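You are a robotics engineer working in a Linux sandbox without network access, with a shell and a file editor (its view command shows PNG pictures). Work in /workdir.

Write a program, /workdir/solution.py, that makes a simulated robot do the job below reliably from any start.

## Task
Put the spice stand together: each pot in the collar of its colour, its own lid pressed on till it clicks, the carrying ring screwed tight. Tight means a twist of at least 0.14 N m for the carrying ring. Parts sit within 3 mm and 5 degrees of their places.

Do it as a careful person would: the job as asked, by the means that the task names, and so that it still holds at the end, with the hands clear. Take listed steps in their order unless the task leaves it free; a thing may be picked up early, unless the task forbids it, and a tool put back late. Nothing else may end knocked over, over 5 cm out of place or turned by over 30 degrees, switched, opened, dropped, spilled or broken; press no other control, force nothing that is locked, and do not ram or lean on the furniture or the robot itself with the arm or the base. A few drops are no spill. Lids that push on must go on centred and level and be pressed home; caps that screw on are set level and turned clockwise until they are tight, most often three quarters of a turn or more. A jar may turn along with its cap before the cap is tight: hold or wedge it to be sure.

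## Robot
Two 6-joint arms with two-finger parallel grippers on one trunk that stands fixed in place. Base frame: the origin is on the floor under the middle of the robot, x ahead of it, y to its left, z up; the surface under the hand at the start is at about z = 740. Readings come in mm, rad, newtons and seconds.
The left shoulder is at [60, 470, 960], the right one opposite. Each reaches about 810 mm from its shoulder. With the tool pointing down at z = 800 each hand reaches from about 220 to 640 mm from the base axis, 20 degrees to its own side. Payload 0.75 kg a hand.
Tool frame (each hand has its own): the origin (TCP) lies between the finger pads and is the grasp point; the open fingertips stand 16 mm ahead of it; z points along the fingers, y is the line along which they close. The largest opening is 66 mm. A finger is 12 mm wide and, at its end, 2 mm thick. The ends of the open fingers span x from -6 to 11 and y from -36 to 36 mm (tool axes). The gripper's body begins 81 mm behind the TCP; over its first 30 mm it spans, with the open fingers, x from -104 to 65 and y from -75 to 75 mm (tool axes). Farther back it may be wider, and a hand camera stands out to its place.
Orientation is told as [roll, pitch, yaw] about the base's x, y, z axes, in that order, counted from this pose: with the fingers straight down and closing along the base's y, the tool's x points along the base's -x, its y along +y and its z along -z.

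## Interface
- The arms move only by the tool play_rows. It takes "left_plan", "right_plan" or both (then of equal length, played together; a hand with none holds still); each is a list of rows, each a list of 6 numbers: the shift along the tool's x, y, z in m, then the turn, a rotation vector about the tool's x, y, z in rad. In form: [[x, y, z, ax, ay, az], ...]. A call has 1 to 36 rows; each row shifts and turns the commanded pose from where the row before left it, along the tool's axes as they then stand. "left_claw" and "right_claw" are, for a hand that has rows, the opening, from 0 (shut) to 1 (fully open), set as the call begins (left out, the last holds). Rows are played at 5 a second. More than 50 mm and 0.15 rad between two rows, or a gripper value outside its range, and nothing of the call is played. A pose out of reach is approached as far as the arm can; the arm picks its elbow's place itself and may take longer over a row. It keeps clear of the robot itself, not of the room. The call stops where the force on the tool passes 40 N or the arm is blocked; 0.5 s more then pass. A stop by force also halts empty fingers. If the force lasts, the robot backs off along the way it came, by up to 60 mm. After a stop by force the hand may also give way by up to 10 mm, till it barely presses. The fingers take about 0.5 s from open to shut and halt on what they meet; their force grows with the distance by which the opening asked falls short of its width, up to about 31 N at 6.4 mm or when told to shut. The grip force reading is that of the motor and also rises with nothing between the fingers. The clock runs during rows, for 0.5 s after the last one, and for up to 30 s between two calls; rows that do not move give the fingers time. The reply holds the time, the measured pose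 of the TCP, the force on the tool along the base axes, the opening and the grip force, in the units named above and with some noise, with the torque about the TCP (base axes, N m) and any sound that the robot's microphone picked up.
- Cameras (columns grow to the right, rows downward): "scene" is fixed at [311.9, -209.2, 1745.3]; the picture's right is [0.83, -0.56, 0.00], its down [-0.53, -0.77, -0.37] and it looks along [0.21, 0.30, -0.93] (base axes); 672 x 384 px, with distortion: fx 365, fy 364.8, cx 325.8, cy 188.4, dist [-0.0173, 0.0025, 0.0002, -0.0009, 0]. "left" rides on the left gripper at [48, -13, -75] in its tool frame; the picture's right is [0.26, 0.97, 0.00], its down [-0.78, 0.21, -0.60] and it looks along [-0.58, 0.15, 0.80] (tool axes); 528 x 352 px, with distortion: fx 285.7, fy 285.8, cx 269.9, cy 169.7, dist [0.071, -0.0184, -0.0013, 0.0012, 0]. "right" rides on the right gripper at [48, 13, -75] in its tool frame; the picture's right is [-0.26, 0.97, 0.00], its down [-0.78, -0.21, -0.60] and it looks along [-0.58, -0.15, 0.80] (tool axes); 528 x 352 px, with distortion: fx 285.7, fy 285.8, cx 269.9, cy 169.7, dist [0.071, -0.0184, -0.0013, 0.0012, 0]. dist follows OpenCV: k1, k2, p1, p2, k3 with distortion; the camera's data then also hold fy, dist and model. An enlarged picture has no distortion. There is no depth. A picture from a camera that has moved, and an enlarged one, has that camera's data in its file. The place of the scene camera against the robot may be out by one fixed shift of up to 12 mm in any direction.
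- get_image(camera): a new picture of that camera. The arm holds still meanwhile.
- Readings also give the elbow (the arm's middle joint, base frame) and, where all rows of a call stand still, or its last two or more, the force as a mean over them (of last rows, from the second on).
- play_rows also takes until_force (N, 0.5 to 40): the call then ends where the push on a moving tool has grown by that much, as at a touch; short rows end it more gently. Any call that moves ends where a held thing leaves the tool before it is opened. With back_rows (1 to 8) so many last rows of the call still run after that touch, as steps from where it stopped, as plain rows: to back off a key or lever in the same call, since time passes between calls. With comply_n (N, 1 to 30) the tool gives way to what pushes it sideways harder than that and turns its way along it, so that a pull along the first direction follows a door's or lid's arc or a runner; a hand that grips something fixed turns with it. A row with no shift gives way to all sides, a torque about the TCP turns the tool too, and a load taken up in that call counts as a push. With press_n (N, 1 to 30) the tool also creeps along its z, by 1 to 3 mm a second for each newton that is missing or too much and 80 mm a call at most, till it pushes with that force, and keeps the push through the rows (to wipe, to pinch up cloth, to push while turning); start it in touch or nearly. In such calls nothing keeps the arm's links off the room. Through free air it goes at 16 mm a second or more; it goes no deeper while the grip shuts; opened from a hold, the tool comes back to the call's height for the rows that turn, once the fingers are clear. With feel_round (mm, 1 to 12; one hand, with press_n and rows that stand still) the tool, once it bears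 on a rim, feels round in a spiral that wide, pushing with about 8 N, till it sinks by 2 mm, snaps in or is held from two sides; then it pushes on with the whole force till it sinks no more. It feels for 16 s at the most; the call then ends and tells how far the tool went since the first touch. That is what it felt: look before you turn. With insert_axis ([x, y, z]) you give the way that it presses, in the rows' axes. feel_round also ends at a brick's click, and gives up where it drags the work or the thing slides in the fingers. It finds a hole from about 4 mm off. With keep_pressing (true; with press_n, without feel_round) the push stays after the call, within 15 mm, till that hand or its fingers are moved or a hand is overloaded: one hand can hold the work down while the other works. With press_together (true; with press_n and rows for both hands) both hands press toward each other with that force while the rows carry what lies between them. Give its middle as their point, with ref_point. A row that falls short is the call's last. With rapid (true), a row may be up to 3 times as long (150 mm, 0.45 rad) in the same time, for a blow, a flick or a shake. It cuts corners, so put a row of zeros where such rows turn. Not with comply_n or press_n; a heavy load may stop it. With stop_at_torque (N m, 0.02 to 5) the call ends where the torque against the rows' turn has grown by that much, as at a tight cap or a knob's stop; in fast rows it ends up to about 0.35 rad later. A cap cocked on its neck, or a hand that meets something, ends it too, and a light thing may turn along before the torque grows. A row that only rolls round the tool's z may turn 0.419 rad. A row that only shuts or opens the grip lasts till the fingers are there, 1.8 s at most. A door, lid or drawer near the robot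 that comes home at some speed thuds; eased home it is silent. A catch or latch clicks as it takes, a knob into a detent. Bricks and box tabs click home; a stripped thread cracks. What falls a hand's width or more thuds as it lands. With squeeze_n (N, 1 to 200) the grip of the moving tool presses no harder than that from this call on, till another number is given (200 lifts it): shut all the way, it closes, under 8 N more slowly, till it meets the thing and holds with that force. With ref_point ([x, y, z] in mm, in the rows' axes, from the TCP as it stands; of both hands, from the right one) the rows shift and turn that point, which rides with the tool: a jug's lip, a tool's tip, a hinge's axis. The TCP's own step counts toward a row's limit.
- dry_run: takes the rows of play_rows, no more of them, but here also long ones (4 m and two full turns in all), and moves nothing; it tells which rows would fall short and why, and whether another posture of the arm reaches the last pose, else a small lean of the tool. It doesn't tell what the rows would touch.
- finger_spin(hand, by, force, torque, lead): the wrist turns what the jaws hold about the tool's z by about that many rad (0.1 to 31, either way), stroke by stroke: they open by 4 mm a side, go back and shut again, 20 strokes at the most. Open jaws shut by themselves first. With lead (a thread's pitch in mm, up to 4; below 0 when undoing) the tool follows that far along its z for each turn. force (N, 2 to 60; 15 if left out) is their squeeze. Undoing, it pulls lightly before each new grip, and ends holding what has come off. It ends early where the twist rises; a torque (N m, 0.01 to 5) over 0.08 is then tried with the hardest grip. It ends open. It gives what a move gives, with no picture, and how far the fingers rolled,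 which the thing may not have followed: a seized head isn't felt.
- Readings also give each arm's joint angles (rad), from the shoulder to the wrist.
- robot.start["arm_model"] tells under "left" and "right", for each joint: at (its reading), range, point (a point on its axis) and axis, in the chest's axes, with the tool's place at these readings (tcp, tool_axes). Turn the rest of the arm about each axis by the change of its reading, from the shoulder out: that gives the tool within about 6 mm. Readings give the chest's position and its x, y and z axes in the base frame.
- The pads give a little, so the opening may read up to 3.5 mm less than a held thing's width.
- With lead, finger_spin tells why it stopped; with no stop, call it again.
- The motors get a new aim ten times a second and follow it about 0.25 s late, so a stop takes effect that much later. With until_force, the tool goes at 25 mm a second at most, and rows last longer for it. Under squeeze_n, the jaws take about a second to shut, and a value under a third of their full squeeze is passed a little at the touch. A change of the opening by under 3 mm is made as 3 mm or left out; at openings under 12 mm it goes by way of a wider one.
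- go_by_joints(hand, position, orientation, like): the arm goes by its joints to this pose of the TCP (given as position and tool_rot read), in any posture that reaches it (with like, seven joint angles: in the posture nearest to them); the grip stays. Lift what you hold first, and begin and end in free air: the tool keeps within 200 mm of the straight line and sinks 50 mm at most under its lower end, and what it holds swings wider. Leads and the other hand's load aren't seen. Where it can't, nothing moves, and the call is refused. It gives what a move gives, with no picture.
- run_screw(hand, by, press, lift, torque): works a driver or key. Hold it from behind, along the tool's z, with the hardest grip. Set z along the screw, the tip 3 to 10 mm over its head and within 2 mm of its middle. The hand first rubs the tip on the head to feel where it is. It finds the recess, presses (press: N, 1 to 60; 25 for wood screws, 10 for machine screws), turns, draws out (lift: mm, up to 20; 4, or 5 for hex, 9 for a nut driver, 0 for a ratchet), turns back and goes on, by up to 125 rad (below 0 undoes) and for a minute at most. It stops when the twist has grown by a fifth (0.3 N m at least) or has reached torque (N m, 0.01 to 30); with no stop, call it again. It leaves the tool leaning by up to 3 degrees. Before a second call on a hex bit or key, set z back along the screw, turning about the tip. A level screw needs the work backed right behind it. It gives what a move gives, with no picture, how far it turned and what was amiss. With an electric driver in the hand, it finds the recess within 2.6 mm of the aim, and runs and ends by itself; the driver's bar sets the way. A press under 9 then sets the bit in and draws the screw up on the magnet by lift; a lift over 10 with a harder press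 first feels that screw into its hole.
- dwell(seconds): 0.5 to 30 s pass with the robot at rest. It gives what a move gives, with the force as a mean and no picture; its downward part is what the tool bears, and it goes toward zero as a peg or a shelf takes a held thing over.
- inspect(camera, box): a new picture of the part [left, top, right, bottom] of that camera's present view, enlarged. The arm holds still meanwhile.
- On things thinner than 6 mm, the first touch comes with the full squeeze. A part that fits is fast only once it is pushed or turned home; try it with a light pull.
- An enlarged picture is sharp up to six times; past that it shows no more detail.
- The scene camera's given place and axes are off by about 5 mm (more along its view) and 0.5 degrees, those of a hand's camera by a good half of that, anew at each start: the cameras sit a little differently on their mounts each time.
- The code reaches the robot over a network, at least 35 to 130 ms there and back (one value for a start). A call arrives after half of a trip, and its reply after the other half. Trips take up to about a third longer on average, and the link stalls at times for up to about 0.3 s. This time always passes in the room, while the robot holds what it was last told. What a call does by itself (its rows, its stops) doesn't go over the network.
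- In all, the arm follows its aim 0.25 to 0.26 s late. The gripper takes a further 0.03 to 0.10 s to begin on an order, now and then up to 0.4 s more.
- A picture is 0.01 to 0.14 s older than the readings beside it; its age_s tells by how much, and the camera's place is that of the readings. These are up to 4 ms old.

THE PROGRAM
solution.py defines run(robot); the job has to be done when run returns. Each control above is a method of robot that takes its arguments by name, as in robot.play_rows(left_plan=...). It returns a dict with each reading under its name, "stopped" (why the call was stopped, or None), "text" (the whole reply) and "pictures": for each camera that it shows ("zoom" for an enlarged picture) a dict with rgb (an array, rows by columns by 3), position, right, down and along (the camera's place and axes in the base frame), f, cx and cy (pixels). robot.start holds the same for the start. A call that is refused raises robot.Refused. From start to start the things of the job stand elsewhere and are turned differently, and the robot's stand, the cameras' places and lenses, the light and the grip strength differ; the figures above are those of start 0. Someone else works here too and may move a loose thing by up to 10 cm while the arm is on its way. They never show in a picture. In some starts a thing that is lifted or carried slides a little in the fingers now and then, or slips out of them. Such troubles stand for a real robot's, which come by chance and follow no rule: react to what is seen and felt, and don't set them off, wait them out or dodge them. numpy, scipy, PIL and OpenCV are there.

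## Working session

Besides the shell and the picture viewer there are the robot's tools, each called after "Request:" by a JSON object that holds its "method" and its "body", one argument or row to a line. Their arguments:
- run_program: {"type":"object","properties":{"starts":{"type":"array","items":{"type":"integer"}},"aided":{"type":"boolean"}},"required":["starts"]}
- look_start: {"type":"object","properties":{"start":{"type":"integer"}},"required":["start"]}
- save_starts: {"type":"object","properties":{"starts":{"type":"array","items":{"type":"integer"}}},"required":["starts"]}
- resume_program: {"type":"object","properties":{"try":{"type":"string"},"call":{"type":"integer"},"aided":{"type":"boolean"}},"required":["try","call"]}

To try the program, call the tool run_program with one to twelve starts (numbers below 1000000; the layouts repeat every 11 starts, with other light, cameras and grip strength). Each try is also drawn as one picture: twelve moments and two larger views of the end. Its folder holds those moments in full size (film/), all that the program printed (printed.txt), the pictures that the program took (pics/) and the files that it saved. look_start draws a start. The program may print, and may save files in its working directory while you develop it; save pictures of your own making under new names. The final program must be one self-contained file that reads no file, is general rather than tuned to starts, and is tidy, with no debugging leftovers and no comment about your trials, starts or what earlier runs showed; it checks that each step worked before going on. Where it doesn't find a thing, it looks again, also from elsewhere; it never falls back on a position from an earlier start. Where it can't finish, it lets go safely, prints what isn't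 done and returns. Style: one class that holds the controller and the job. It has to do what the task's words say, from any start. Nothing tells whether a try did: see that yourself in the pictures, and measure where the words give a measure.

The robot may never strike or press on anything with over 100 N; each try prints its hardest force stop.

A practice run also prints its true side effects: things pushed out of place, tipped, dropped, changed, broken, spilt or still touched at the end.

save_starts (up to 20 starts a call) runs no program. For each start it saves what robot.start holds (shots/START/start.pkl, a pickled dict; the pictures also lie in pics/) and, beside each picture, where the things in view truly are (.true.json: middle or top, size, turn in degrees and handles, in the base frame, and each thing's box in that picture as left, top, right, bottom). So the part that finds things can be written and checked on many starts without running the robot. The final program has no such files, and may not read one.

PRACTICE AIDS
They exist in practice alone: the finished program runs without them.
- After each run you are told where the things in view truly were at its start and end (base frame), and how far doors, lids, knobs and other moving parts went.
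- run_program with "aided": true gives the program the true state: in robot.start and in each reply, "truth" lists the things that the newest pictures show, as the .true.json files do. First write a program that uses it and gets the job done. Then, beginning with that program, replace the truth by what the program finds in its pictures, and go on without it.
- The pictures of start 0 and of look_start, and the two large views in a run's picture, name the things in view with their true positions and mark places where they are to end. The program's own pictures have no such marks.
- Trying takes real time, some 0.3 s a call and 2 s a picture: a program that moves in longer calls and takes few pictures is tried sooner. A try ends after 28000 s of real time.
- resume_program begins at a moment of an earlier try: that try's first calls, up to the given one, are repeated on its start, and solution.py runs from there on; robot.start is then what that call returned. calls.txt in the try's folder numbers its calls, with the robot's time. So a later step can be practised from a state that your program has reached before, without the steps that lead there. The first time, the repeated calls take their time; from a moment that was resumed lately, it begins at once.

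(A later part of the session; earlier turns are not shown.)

```bash
cd /workdir && cat src/d_plan.py; echo -------; cat dev/xbase.py; echo ------; cat dev/x2.py
```

```text
    # ------------------------------------------------------------ planning

    def obstacles(self, skip):
        """Upright cylinders (x, y, radius, top) round all resting things but `skip`."""
        cylinders = [(*self.stand.pose[:2, 3], 91, self.stand.pose[2, 3] + COLLAR_TOP)]
        for thing in self.things:
            if thing is self.stand and thing is not skip:
                cylinders.append((*thing.pose[:2, 3], 12, thing.pose[2, 3] + STAND.height))
            elif thing is not skip and all(grip.thing is not thing for grip in self.held.values()):
                corners, middle = carry(thing.pose, thing.shape.hull), carry(thing.pose, thing.pivot)
                cylinders.append((*middle[:2], norm((corners - middle)[:, :2], axis=1).max(), corners[:, 2].max()))
        return np.array(cylinders)

    def clearance(self, points, obstacles):
        """The least distance from the points to the obstacles and to the leaflet behind the board."""
        beside = norm(points[:, None, :2] - obstacles[:, :2], axis=2) - obstacles[:, 2]
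        leaflet = self.home[0, 3] + 178 + 0.5 * (points[:, 2] - TABLE_Z) - points[:, 0]
        return min(np.maximum(beside, points[:, 2:] - obstacles[:, 3]).min(), leaflet.min())

    def strain(self, hand, tool):
        """How near to its joints' limits the arm comes at a pose; infinite beyond them."""
        q = self.solve(hand, tool)
        if q is None or (q < JOINT_LOW).any() or (q > JOINT_HIGH).any():
            return np.inf
        nearness = 1 - np.minimum(q - JOINT_LOW, JOINT_HIGH - q) / (0.1, 0.1, 0.2, 0.6, 0.4, 0.5)
        return np.square(np.maximum(nearness, 0)).sum() + 0.05 * np.abs(q - self.joints(hand))[[3, 5]].sum()

    def pose_cost(self, hand, tools, opening, obstacles, floor):
        """The cost of working at tools[0], coming by way of the other poses."""
        strain = 0.0
        for tool in tools:
            strain = max(strain, self.strain(hand, tool))
            if np.isinf(strain):
                return np.inf
        points = carry(tools[0], hand_points(opening))
        room = min(self.clearance(np.vstack([points, points - 25 * tools[0][:3, 2]]), obstacles),
                   points[24:, 2].min() - max(floor, BOARD_Z), 8 * (points[:8, 2].min() - floor + 1))
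        if room < 0:
            return np.inf
        tilt, gaze = np.pi - tilt_of(tools[0]), np.pi - tilt_of(tools[0] @ self.told_mount[hand])
        return strain + (tilt / (25 * DEG)) ** 2 + (gaze / (55 * DEG)) ** 2 + 4 * max(0, 1 - room / 14) ** 2

    def grasps(self, hand, thing, pose, grips):
        """All ways for a hand to take a thing at this pose."""
        obstacles, floor = self.obstacles(thing), carry(pose, thing.shape.hull)[:, 2].min()
        for grip in grips:
            for spin, lean, local in grasp_poses(grip):
                tool = pose @ local
                if tool[2, 2] < -np.cos(53 * DEG) and abs(tool[2, 1]) < 0.5:
                    way_in = [tool, tool @ NEAR_LOOK, shift(z=LIFT) @ tool]
                    cost = self.pose_cost(hand, way_in, grip.opening, obstacles, floor) + 8 * tool[2, 1] ** 2
                    if np.isfinite(cost):
                        yield SimpleNamespace(cost=cost, hand=hand, grip=grip, lean=lean, local=local)

    def placings(self, hand, thing, in_hand, opening, point, tip=0.0):
        """All turns about the vertical in which a held thing can be set down at a point, tipped by `tip`."""
        obstacles = self.obstacles(thing)
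        squared = turn(z=heading(inv(in_hand)[:3, 1]) - np.pi / 2)
        for yaw in np.arange(0, 360, 15) * DEG:
            pose = turn(z=yaw) @ turn(y=tip) @ inv(squared)
            middle, lowest = carry(pose, thing.pivot), carry(pose, thing.shape.hull)[:, 2].min()
            pose = shift(*(point - (*middle[:2], lowest))) @ pose
            tool = pose @ inv(in_hand)
            if tool[2, 2] < -np.cos(53 * DEG):
                cost = self.pose_cost(hand, [tool, shift(z=LIFT) @ tool, tool @ NEAR_LOOK], opening, obstacles, point[2])
                if np.isfinite(cost):
                    yield SimpleNamespace(cost=cost, pose=pose, tool=tool)

    def best_grasp(self, hands, thing, grips, sequel):
        """The cheapest grasp, counting what sequel(grasp) costs afterwards, or None."""
        best, sequels = None, {}
        options = [grasp for hand in hands for grasp in self.grasps(hand, thing, thing.pose, grips)]
        for grasp in sorted(options, key=cost_of):
            if best is not None and grasp.cost >= best.cost:
                break
            key = grasp.hand, grasp.grip, grasp.lean
            if key not in sequels:
                sequels[key] = sequel(grasp)
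            grasp.cost += sequels[key]
            if grasp.cost < (best.cost if best else np.inf):
                best = grasp
        return best

    def travel(self, hand, tool):
        """Goes to a pose through free air, higher up where something is in the way."""
        start, goal = self.joints(hand), self.solve(hand, tool)
        if goal is None:
            return False
        points = hand_points(self.opening(hand))
        if hand in self.held:
            points = np.vstack([points, carry(self.held[hand].pose, self.held[hand].thing.shape.hull)])
        obstacles, base, offsets = self.obstacles(None), self.base[hand].pose, self.offsets[hand].angles

        def room(a, b):
            clouds = [carry(base @ forward(hand, a + (b - a) * k + offsets), points) for k in np.linspace(0, 1, 16)]
            return min(min(self.clearance(cloud, obstacles), cloud[:, 2].min() - BOARD_Z) for cloud in clouds)

        def raised(q, by):
            return np.clip(q + by * np.array([0, -1.4, 0.6, 0, 0.8, 0]), JOINT_LOW, JOINT_HIGH) if by else q

        rise = next((by for by in (0, 0.05, 0.1, 0.2, 0.3) if room(raised(start, by), raised(goal, by)) > 18), 0.4)
        return all(self.jump(hand, q) for q in ([raised(start, rise), raised(goal, rise)] if rise else []) + [goal])

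    # ------------------------------------------------------------ handling

    def approach(self, thing, grasp, replan):
        """Looks at a thing from afar and from near, and closes the fingers on it; None if that fails."""
        hand = grasp.hand
        self.wait(hand, 1, opening=grasp.grip.opening)
        tool = thing.pose @ grasp.local
        look = next(tool @ back for back in (FAR_LOOK, NEAR_LOOK) if back is NEAR_LOOK or np.isfinite(self.strain(hand, tool @ back)))
        if not (self.travel(hand, look) and self.locate(hand, thing)):
            return None
        grasp = replan(hand)
        if grasp is None:
            return None
        self.wait(hand, 1, opening=grasp.grip.opening)
        near = thing.pose @ grasp.local @ NEAR_LOOK
        arrived = self.glide(hand, near) if norm(difference(near, self.tool(hand))[3:]) < 0.35 else self.travel(hand, near)
        if not (arrived and self.sight(hand, thing, 8)):
            return None
        tool = thing.pose @ grasp.local
        self.settle(hand, tool @ shift(z=-24), 1.5, 4)
        self.settle(hand, tool, 0.8, 1.5)
        self.wait(hand, 5, opening=0)
        if not -5 < self.opening(hand) - grasp.grip.width < 3:
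            self.let_go(hand, grasp.grip.opening)
            return None
        return grasp

    def pick(self, hands, thing, grips, sequel):
        """Picks a thing up; returns the hand that has it, or None."""
        grasp = self.best_grasp(hands, thing, grips, sequel)
        grasp = grasp and self.approach(thing, grasp, lambda hand: self.best_grasp([hand], thing, grips, sequel))
        if grasp is None:
            return None
        hand = grasp.hand
        in_hand = inv(self.tool(hand)) @ thing.pose
        in_hand = shift(y=-carry(in_hand, (0, 0, grasp.grip.height))[1]) @ in_hand
        self.held[hand] = SimpleNamespace(thing=thing, pose=in_hand, grip=grasp.grip)
        self.glide(hand, shift(z=LIFT) @ self.tool(hand), pace=20)
        return hand if self.holding(hand) and self.sight_held(hand) else None

    def holding(self, hand):
        return self.opening(hand) > self.held[hand].grip.width - 5

    def let_go(self, hand, opening):
        """Opens the fingers and draws them back."""
        if hand in self.held:
            grip = self.held.pop(hand)
            self.suppose(grip.thing, self.tool(hand) @ grip.pose)
        self.wait(hand, 4, opening=opening)
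        tool = self.tool(hand)
        self.glide(hand, tool @ shift(z=-25), pace=15, rest=0)
        self.glide(hand, tool @ NEAR_LOOK)

    def locate(self, hand, thing):
        before = thing.pose
        self.suppose(thing, before)
        return self.sight(hand, thing, 30, 5 * DEG)

-------

import pickle,time
np.set_printoptions(precision=1,suppress=True,linewidth=170)
TN={'round spice stand':(STAND,None),'carrying ring':(RING,None)}
for c in COLOURS: TN[c+' spice pot']=(POT,c); TN[c+' pot lid']=(LID,c)
def truth_pose(t,shape):
    T=shift(*t['centre'])@turn(z=t['yaw']*DEG)
    if shape is RING: T=T@turn(x=t['tilt']*DEG)
    return T@shift(*-shape.middle)
class X(SpiceStandJob):
    def __init__(s,robot):
        super().__init__(robot); s.truth={t['name']:t for t in robot.start.get('truth',[])}; s.log=[]; s.by={}; s.verbose=True
    def from_truth(s):
        for n,(sh,c) in TN.items():
            if n in s.truth:
                t=s.add_thing(sh,c,truth_pose(s.truth[n],sh)); t.tn=n; s.by[t.name]=t
        s.stand=s.by['stand']; s.home=s.stand.pose.copy(); s.doubt(s.stand,[1,1,.3,.001,.001,.01])
    def call(s,control,**a):
        r=super().call(control,**a)
        for t in r.get('truth') or []: s.truth[t['name']]=t
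        extra=[l for l in r['text'].split('\n') if l and not l.startswith(('time','left','right','chest','truth')) ]
        if (extra and control not in('get_image','inspect')) or r.get('stopped'): print('   !!',control,s.reading['time'],r.get('stopped'),[e[:200] for e in extra])
        return r
    def trace(s,view,thing,fit):
        if fit is None: print('   no fit'); return
        shape=thing.shape if thing else finger_shape(s.opening(view.camera))
        im=view.rgb[:,:,::-1].copy(); P,_=visible_outline(view,shape,fit.seen,2.5)
        for u in project(view,carry(fit.seen,P)) if len(P) else []: cv2.circle(im,(int(u[0]*16),int(u[1]*16)),14,(255,0,255),-1,cv2.LINE_AA,4)
        n=len(s.log); name=thing.name if thing else 'fingers'
        cv2.putText(im,'%d %s %.2f'%(n,name,fit.score),(4,18),0,.6,(0,255,255),2); cv2.imwrite('t%03d.jpg'%n,im)
        s.log.append(dict(name=name,view={k:v for k,v in vars(view).items() if k not in('tones','maps')},seen=fit.seen,score=fit.score,cam=s.camera_pose(view),opening=s.opening(view.camera) if view.camera in HANDS else 0,truth=dict(s.truth)))
        if s.verbose:
            d=difference(s.camera_pose(view)@fit.seen,thing.pose,thing.pivot) if thing else difference(fit.seen,inv(s.camera_on_hand(view.camera)))
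            print('   t%d %s %.2f'%(n,name,fit.score),d[:3],d[3:]/DEG)
    def save(s): pickle.dump(s.log,open('log.pkl','wb'))
    def tr(s,thing):
        s.call('get_image',camera='scene'); t=s.truth[thing.tn]; return np.array(t['centre']),t['yaw'],t['tilt']
    def pose_at(s,hand,tip,tilt=0,daz=0,roll=0):
        T=turn(z=heading(np.asarray(tip)-SHOULDER[hand])+daz)@turn(y=-tilt)@FINGERS_DOWN@turn(z=roll)
        return shift(*tip)@T@shift(*-FINGERTIP)
    def least_tilt(s,hand,tip,heights=(0,60)):
        for t in np.arange(0,60,2)*DEG:
            qs=[s.solve(hand,shift(z=z)@s.pose_at(hand,tip,t)) for z in heights]
            if all(q is not None and q[2]>.58 and q[1]<1.15 for q in qs): return t
    def force(s,h): return np.array(s.reading[h+'_wrist_force'])
    def park(s,h): s.jump(h,inverse(h,shift(*(SHOULDER[h]+[280,0,20]))@FINGERS_DOWN))
    def survey_stand(s,h):
        c=s.stand.pose[:3,3]; first=True
        for tilt,daz,roll,z,back in ((25,0,0,130,30),(35,-30,-25,100,30),(35,30,25,100,30)):
            T=s.pose_at(h,c+[0,0,z]-back*unit((c-SHOULDER[h])*[1,1,0]),tilt*DEG,daz*DEG,roll*DEG)
            T=nudge(T,np.r_[-70*unit(T[:3,0]*[1,1,0])*-1,0,0,0]); q=s.solve(h,T)
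            if q is None or q[4]<.25 or q[2]<.5: print('skip',q); continue
            s.jump(h,q)
            if first: s.calibrate_mount(h)
            s.sight(h,s.stand,35 if first else 15,4*DEG if first else 0); first=False
        print('offsets',s.offsets[h].angles/DEG,'base',s.base[h].pose[:3,3],'mount',s.mount[h].pose[:3,3])
    def drag(s,to):
        h='left'
        for _ in range(8):
            d=np.r_[to-s.stand.pose[:2,3],0]
            if norm(d)<5: break
            d*=min(1,40/norm(d)); plan=lambda hand: s.best_grasp([h],s.stand,[STUD_GRIP],lambda g:0)
            g=s.approach(s.stand,plan(h),plan); print('drag',g and (g.lean,g.cost),s.opening(h))
            t0=s.tool(h); s.glide(h,shift(*d)@t0,free=False,pace=12); m=difference(s.tool(h),t0)[:3]; p=s.stand.pose[:3,3].copy()
            s.stand.pose=shift(*m[:2])@s.stand.pose; s.let_go(h,26); s.locate(h,s.stand); print('   hand',m,'stand',s.stand.pose[:3,3]-p,s.reading['time'])
    def take(s,th,grips,P):
        t=time.time(); h=s.pick(['left'],th,grips,lambda g:cost_of(cheapest(s.placings('left',th,inv(g.local),g.grip.width+10,P))))
        print('took',th.name,h,s.opening('left'),'tilt %.0f'%(180-tilt_of(s.tool('left'))/DEG),s.joints('left'),'%.1f'%(time.time()-t)); return h
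    def hover(s,h,target,P,rim,off=(0,0,0)):
        g=s.held[h]; th=g.thing; pl=cheapest(s.placings(h,th,g.pose,g.grip.width+10,P()))
        R=pl.pose.copy(); R[:3,3]=0
        G=lambda z: shift(*P())@shift(z=z)@R@inv(g.pose)
        s.travel(h,G(LIFT)); s.sight(h,target,10)
        s.glide(h,G(rim+14)); s.sight(h,target,6); p0=g.pose; v=s.verbose; s.verbose=False; s.sight_held(h); s.verbose=v; d=difference(g.pose,p0,th.pivot); print('held',d[:3],d[3:]/DEG)
        s.G=G; t0=s.reading['time']; ok=s.settle(h,shift(*off)@G(rim+4),0.6,2.5,g.pose[:3,3]); s.say('hover %s %.1f'%(ok,s.reading['time']-t0))
        return G
    def say(s,t,h='left'):
        d=difference(s.tool(h),s.G(0),s.held[h].pose[:3,3]); print('  ',t,d[:3],d[3:]/DEG,s.force(h),np.array(s.reading[h+'_moment'])*100,s.opening(h))
    def rel(s,th,ref):
        M=inv(ref.pose)@s.log[-1]['cam']@s.log[-1]['seen']; return M[:3,3],tilt_of(M)/DEG
def load_view(l):
    v=SimpleNamespace(**l['view']); v.tones=np.log(cv2.GaussianBlur(v.rgb.astype(np.float32),(0,0),0.6)+30); v.maps={}; return v
def drawfit(v,shape,seen,k=1,gap=2.5):
    im=cv2.resize(v.rgb[:,:,::-1],None,fx=k,fy=k,interpolation=cv2.INTER_CUBIC); P,_=visible_outline(v,shape,seen,gap)
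    for u in (project(v,carry(seen,P))+.5)*k-.5: cv2.circle(im,(int(u[0]*16),int(u[1]*16)),12,(255,0,255),-1,cv2.LINE_AA,4)
    return im
------
def run(robot):
    s=X(robot); s.from_truth(); h='left'; s.verbose=False
    try:
      s.park('right'); s.survey_stand(h)
      for col in ('red','white'):
        th=s.by[col+' pot']; k=COLOURS.index(col); P=lambda: carry(s.stand.pose,[*COLLARS[k],COLLAR_FLOOR])
        if not s.take(th,[POT_GRIP],P()): continue
        off=np.array([2.8,0,0]); G=s.hover(h,s.stand,P,12,off)
        s.glide(h,shift(*off)@G(7),free=False,pace=4); s.say('down')
        for i in range(8):
            d=difference(G(0),s.tool(h),s.held[h].pose[:3,3])
            if d[2]>-9.5: break
            s.edge_over(h,np.r_[d[:2],-1]); s.say('edge')
        s.glide(h,G(-4),free=False,pace=5); s.say('home')
        s.let_go(h,58); s.sight(h,s.stand,6); s.sight(h,th,6); print('placed',s.rel(th,s.stand),s.reading['time'])
      for col,pc in (('red','red'),('blue','white')):
        th=s.by[col+' lid']; pot=s.by[pc+' pot']; P=lambda: carry(pot.pose,[0,0,LID_SEAT])
        if not s.take(th,[KNOB_GRIP],P()): continue
        G=s.hover(h,pot,P,6)
        s.glide(h,G(-3),free=False,pace=4); s.say('down')
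        ax=[float(x) for x in -s.tool(h)[2,:3]]
        if col=='red':
          for f in (5,10,15,20,25,30):
            s.wait(h,10,press_n=f,insert_axis=ax); s.say('press %d'%f)
            if 'click' in s.sounds: break
        else:
          for i in range(8):
            a=s.aim[h]+[0,.012,.006,0,0,0]; s.drive(h,[a],pace=3); s.say('push %d'%i)
            if 'click' in s.sounds: break
        s.sounds=''; s.wait(h,3); s.say('after'); s.aim[h]=s.joints(h)
        s.let_go(h,36); s.sight(h,s.stand,6); s.sight(h,th,6); print('placed',s.rel(th,pot),s.reading['time'])
    finally: s.save()
```

View /workdir/start0/pics/000_scene.png

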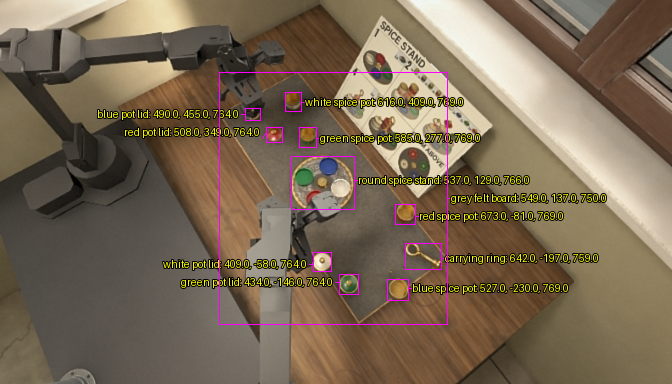

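```bash
cd /workdir && ls runs | tail -12 && python3 - <<'E'
import json,glob
for s in range(11):
    t=json.load(open(glob.glob(f'shots/{s}/pics/*scene.true.json')[0]))
    if isinstance(t,dict): t=t.get('things',t)
    print(s)
    for o in t:
        if any(k in o['name'] for k in ('pot','ring','stand')):
            print('   ',o['name'],[round(x) for x in o['centre']],round(o['yaw']),o.get('tilt'))
E
```

```text
010_start15
010_start23
010_start41
011_start15
011_start4
012_start4
013_start4
014_start4
015_start4
016_start4
017_start4
018_start10
0
    round spice stand [537, 129, 766] 82 0
    red spice pot [673, -81, 769] 55 0
    green spice pot [585, 277, 769] -53 0
    blue spice pot [527, -230, 769] -85 0
    white spice pot [616, 409, 769] 21 0
    red pot lid [508, 349, 764] -17 0
    green pot lid [434, -146, 764] -129 0
    blue pot lid [490, 455, 764] -87 0
    white pot lid [409, -58, 764] 72 0
    carrying ring [642, -197, 759] -158 95
1
    round spice stand [546, 77, 766] -90 0
    red spice pot [648, -55, 769] -179 0
    green spice pot [600, 237, 769] -90 0
    blue spice pot [661, -231, 769] 118 0
    white spice pot [638, 343, 769] 145 0
    red pot lid [476, 398, 764] -120 0
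    green pot lid [426, -110, 764] 110 0
    blue pot lid [410, 262, 764] 42 0
    white pot lid [440, -187, 764] -39 0
    carrying ring [530, -298, 758] 22 96
2
    round spice stand [536, 113, 766] -85 0
    red spice pot [669, -50, 769] 105 0
    green spice pot [680, 264, 769] -43 0
    blue spice pot [521, -309, 765] -126 17
    white spice pot [652, 350, 769] -19 0
    red pot lid [476, 395, 764] 15 0
    green pot lid [489, -207, 764] -31 0
    blue pot lid [423, -31, 764] -163 0
    white pot lid [423, -126, 764] -163 0
    carrying ring [588, -266, 759] -100 95
3
    round spice stand [560, 33, 766] 90 0
    red spice pot [700, 202, 769] 76 0
    green spice pot [588, 238, 769] -129 0
    blue spice pot [579, -222, 769] 73 0
    white spice pot [614, 360, 769] 84 0
    red pot lid [464, 277, 764] 173 0
    green pot lid [412, -184, 764] 40 0
    blue pot lid [485, 376, 764] -140 0
    white pot lid [488, -106, 764] -152 0
    carrying ring [681, -224, 757] -140 85
4
    round spice stand [560, 25, 766] -90 0
    red spice pot [588, 205, 769] 55 0
    green spice pot [690, 214, 769] -137 0
    blue spice pot [530, -207, 769] 93 0
    white spice pot [600, 297, 769] 139 0
    red pot lid [430, 181, 764] 148 0
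    green pot lid [487, -288, 764] -24 0
    blue pot lid [437, 281, 764] 49 0
    white pot lid [439, -178, 764] 57 0
    carrying ring [614, -292, 759] 154 95
5
    round spice stand [543, 13, 766] -88 0
    red spice pot [672, 68, 769] -94 0
    green spice pot [635, -131, 769] 99 0
    blue spice pot [624, -349, 769] 89 0
    white spice pot [531, 352, 769] -127 0
    red pot lid [456, 245, 764] -171 0
    green pot lid [460, -276, 764] 166 0
    blue pot lid [417, 161, 764] 112 0
    white pot lid [404, -150, 764] -130 0
    carrying ring [525, -151, 759] -72 95
6
    round spice stand [560, 75, 766] -90 0
    red spice pot [593, -100, 769] -114 0
    green spice pot [587, 212, 769] -78 0
    blue spice pot [672, -214, 769] 43 0
    white spice pot [554, 415, 769] 39 0
    red pot lid [419, 317, 764] -173 0
    green pot lid [512, -322, 760] 68 18
    blue pot lid [459, 389, 764] 157 0
    white pot lid [482, -150, 764] 47 0
    carrying ring [617, -312, 754] 67 101
7
    round spice stand [551, 22, 766] -91 0
    red spice pot [601, -176, 769] 82 0
    green spice pot [609, 216, 769] -100 0
    blue spice pot [571, -373, 765] 21 19
    white spice pot [541, 306, 769] 115 0
    red pot lid [428, 195, 764] -10 0
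    green pot lid [446, -107, 764] 173 0
    blue pot lid [459, 300, 764] 46 0
    white pot lid [475, -367, 761] -168 26
    carrying ring [587, -279, 759] -155 95
8
    round spice stand [537, 50, 766] -92 0
    red spice pot [638, -129, 769] 137 0
    green spice pot [596, 208, 769] -92 0
    blue spice pot [636, -282, 769] -171 0
    white spice pot [543, 285, 769] 3 0
    red pot lid [401, 232, 764] -145 0
    green pot lid [438, -229, 764] -142 0
    blue pot lid [478, 256, 764] -92 0
    white pot lid [407, -84, 764] -51 0
    carrying ring [628, -209, 759] 133 95
9
    round spice stand [552, 100, 766] -6 0
    red spice pot [611, -48, 769] -88 0
    green spice pot [622, 274, 769] 101 0
    blue spice pot [605, -286, 765] 93 17
    white spice pot [568, 357, 769] -122 0
    red pot lid [476, 421, 764] -176 0
    green pot lid [423, -180, 764] 112 0
    blue pot lid [443, 241, 764] 85 0
    white pot lid [414, -38, 764] 7 0
    carrying ring [522, -135, 759] -8 95
10
    round spice stand [539, 115, 766] -94 0
    red spice pot [685, 129, 769] -101 0
    green spice pot [639, 295, 769] 63 0
    blue spice pot [594, -108, 769] -92 0
    white spice pot [540, 461, 769] 80 0
    red pot lid [422, 401, 764] 105 0
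    green pot lid [486, -50, 764] -23 0
    blue pot lid [472, 294, 764] -25 0
    white pot lid [443, -219, 764] -134 0
    carrying ring [654, -149, 759] -24 95
```

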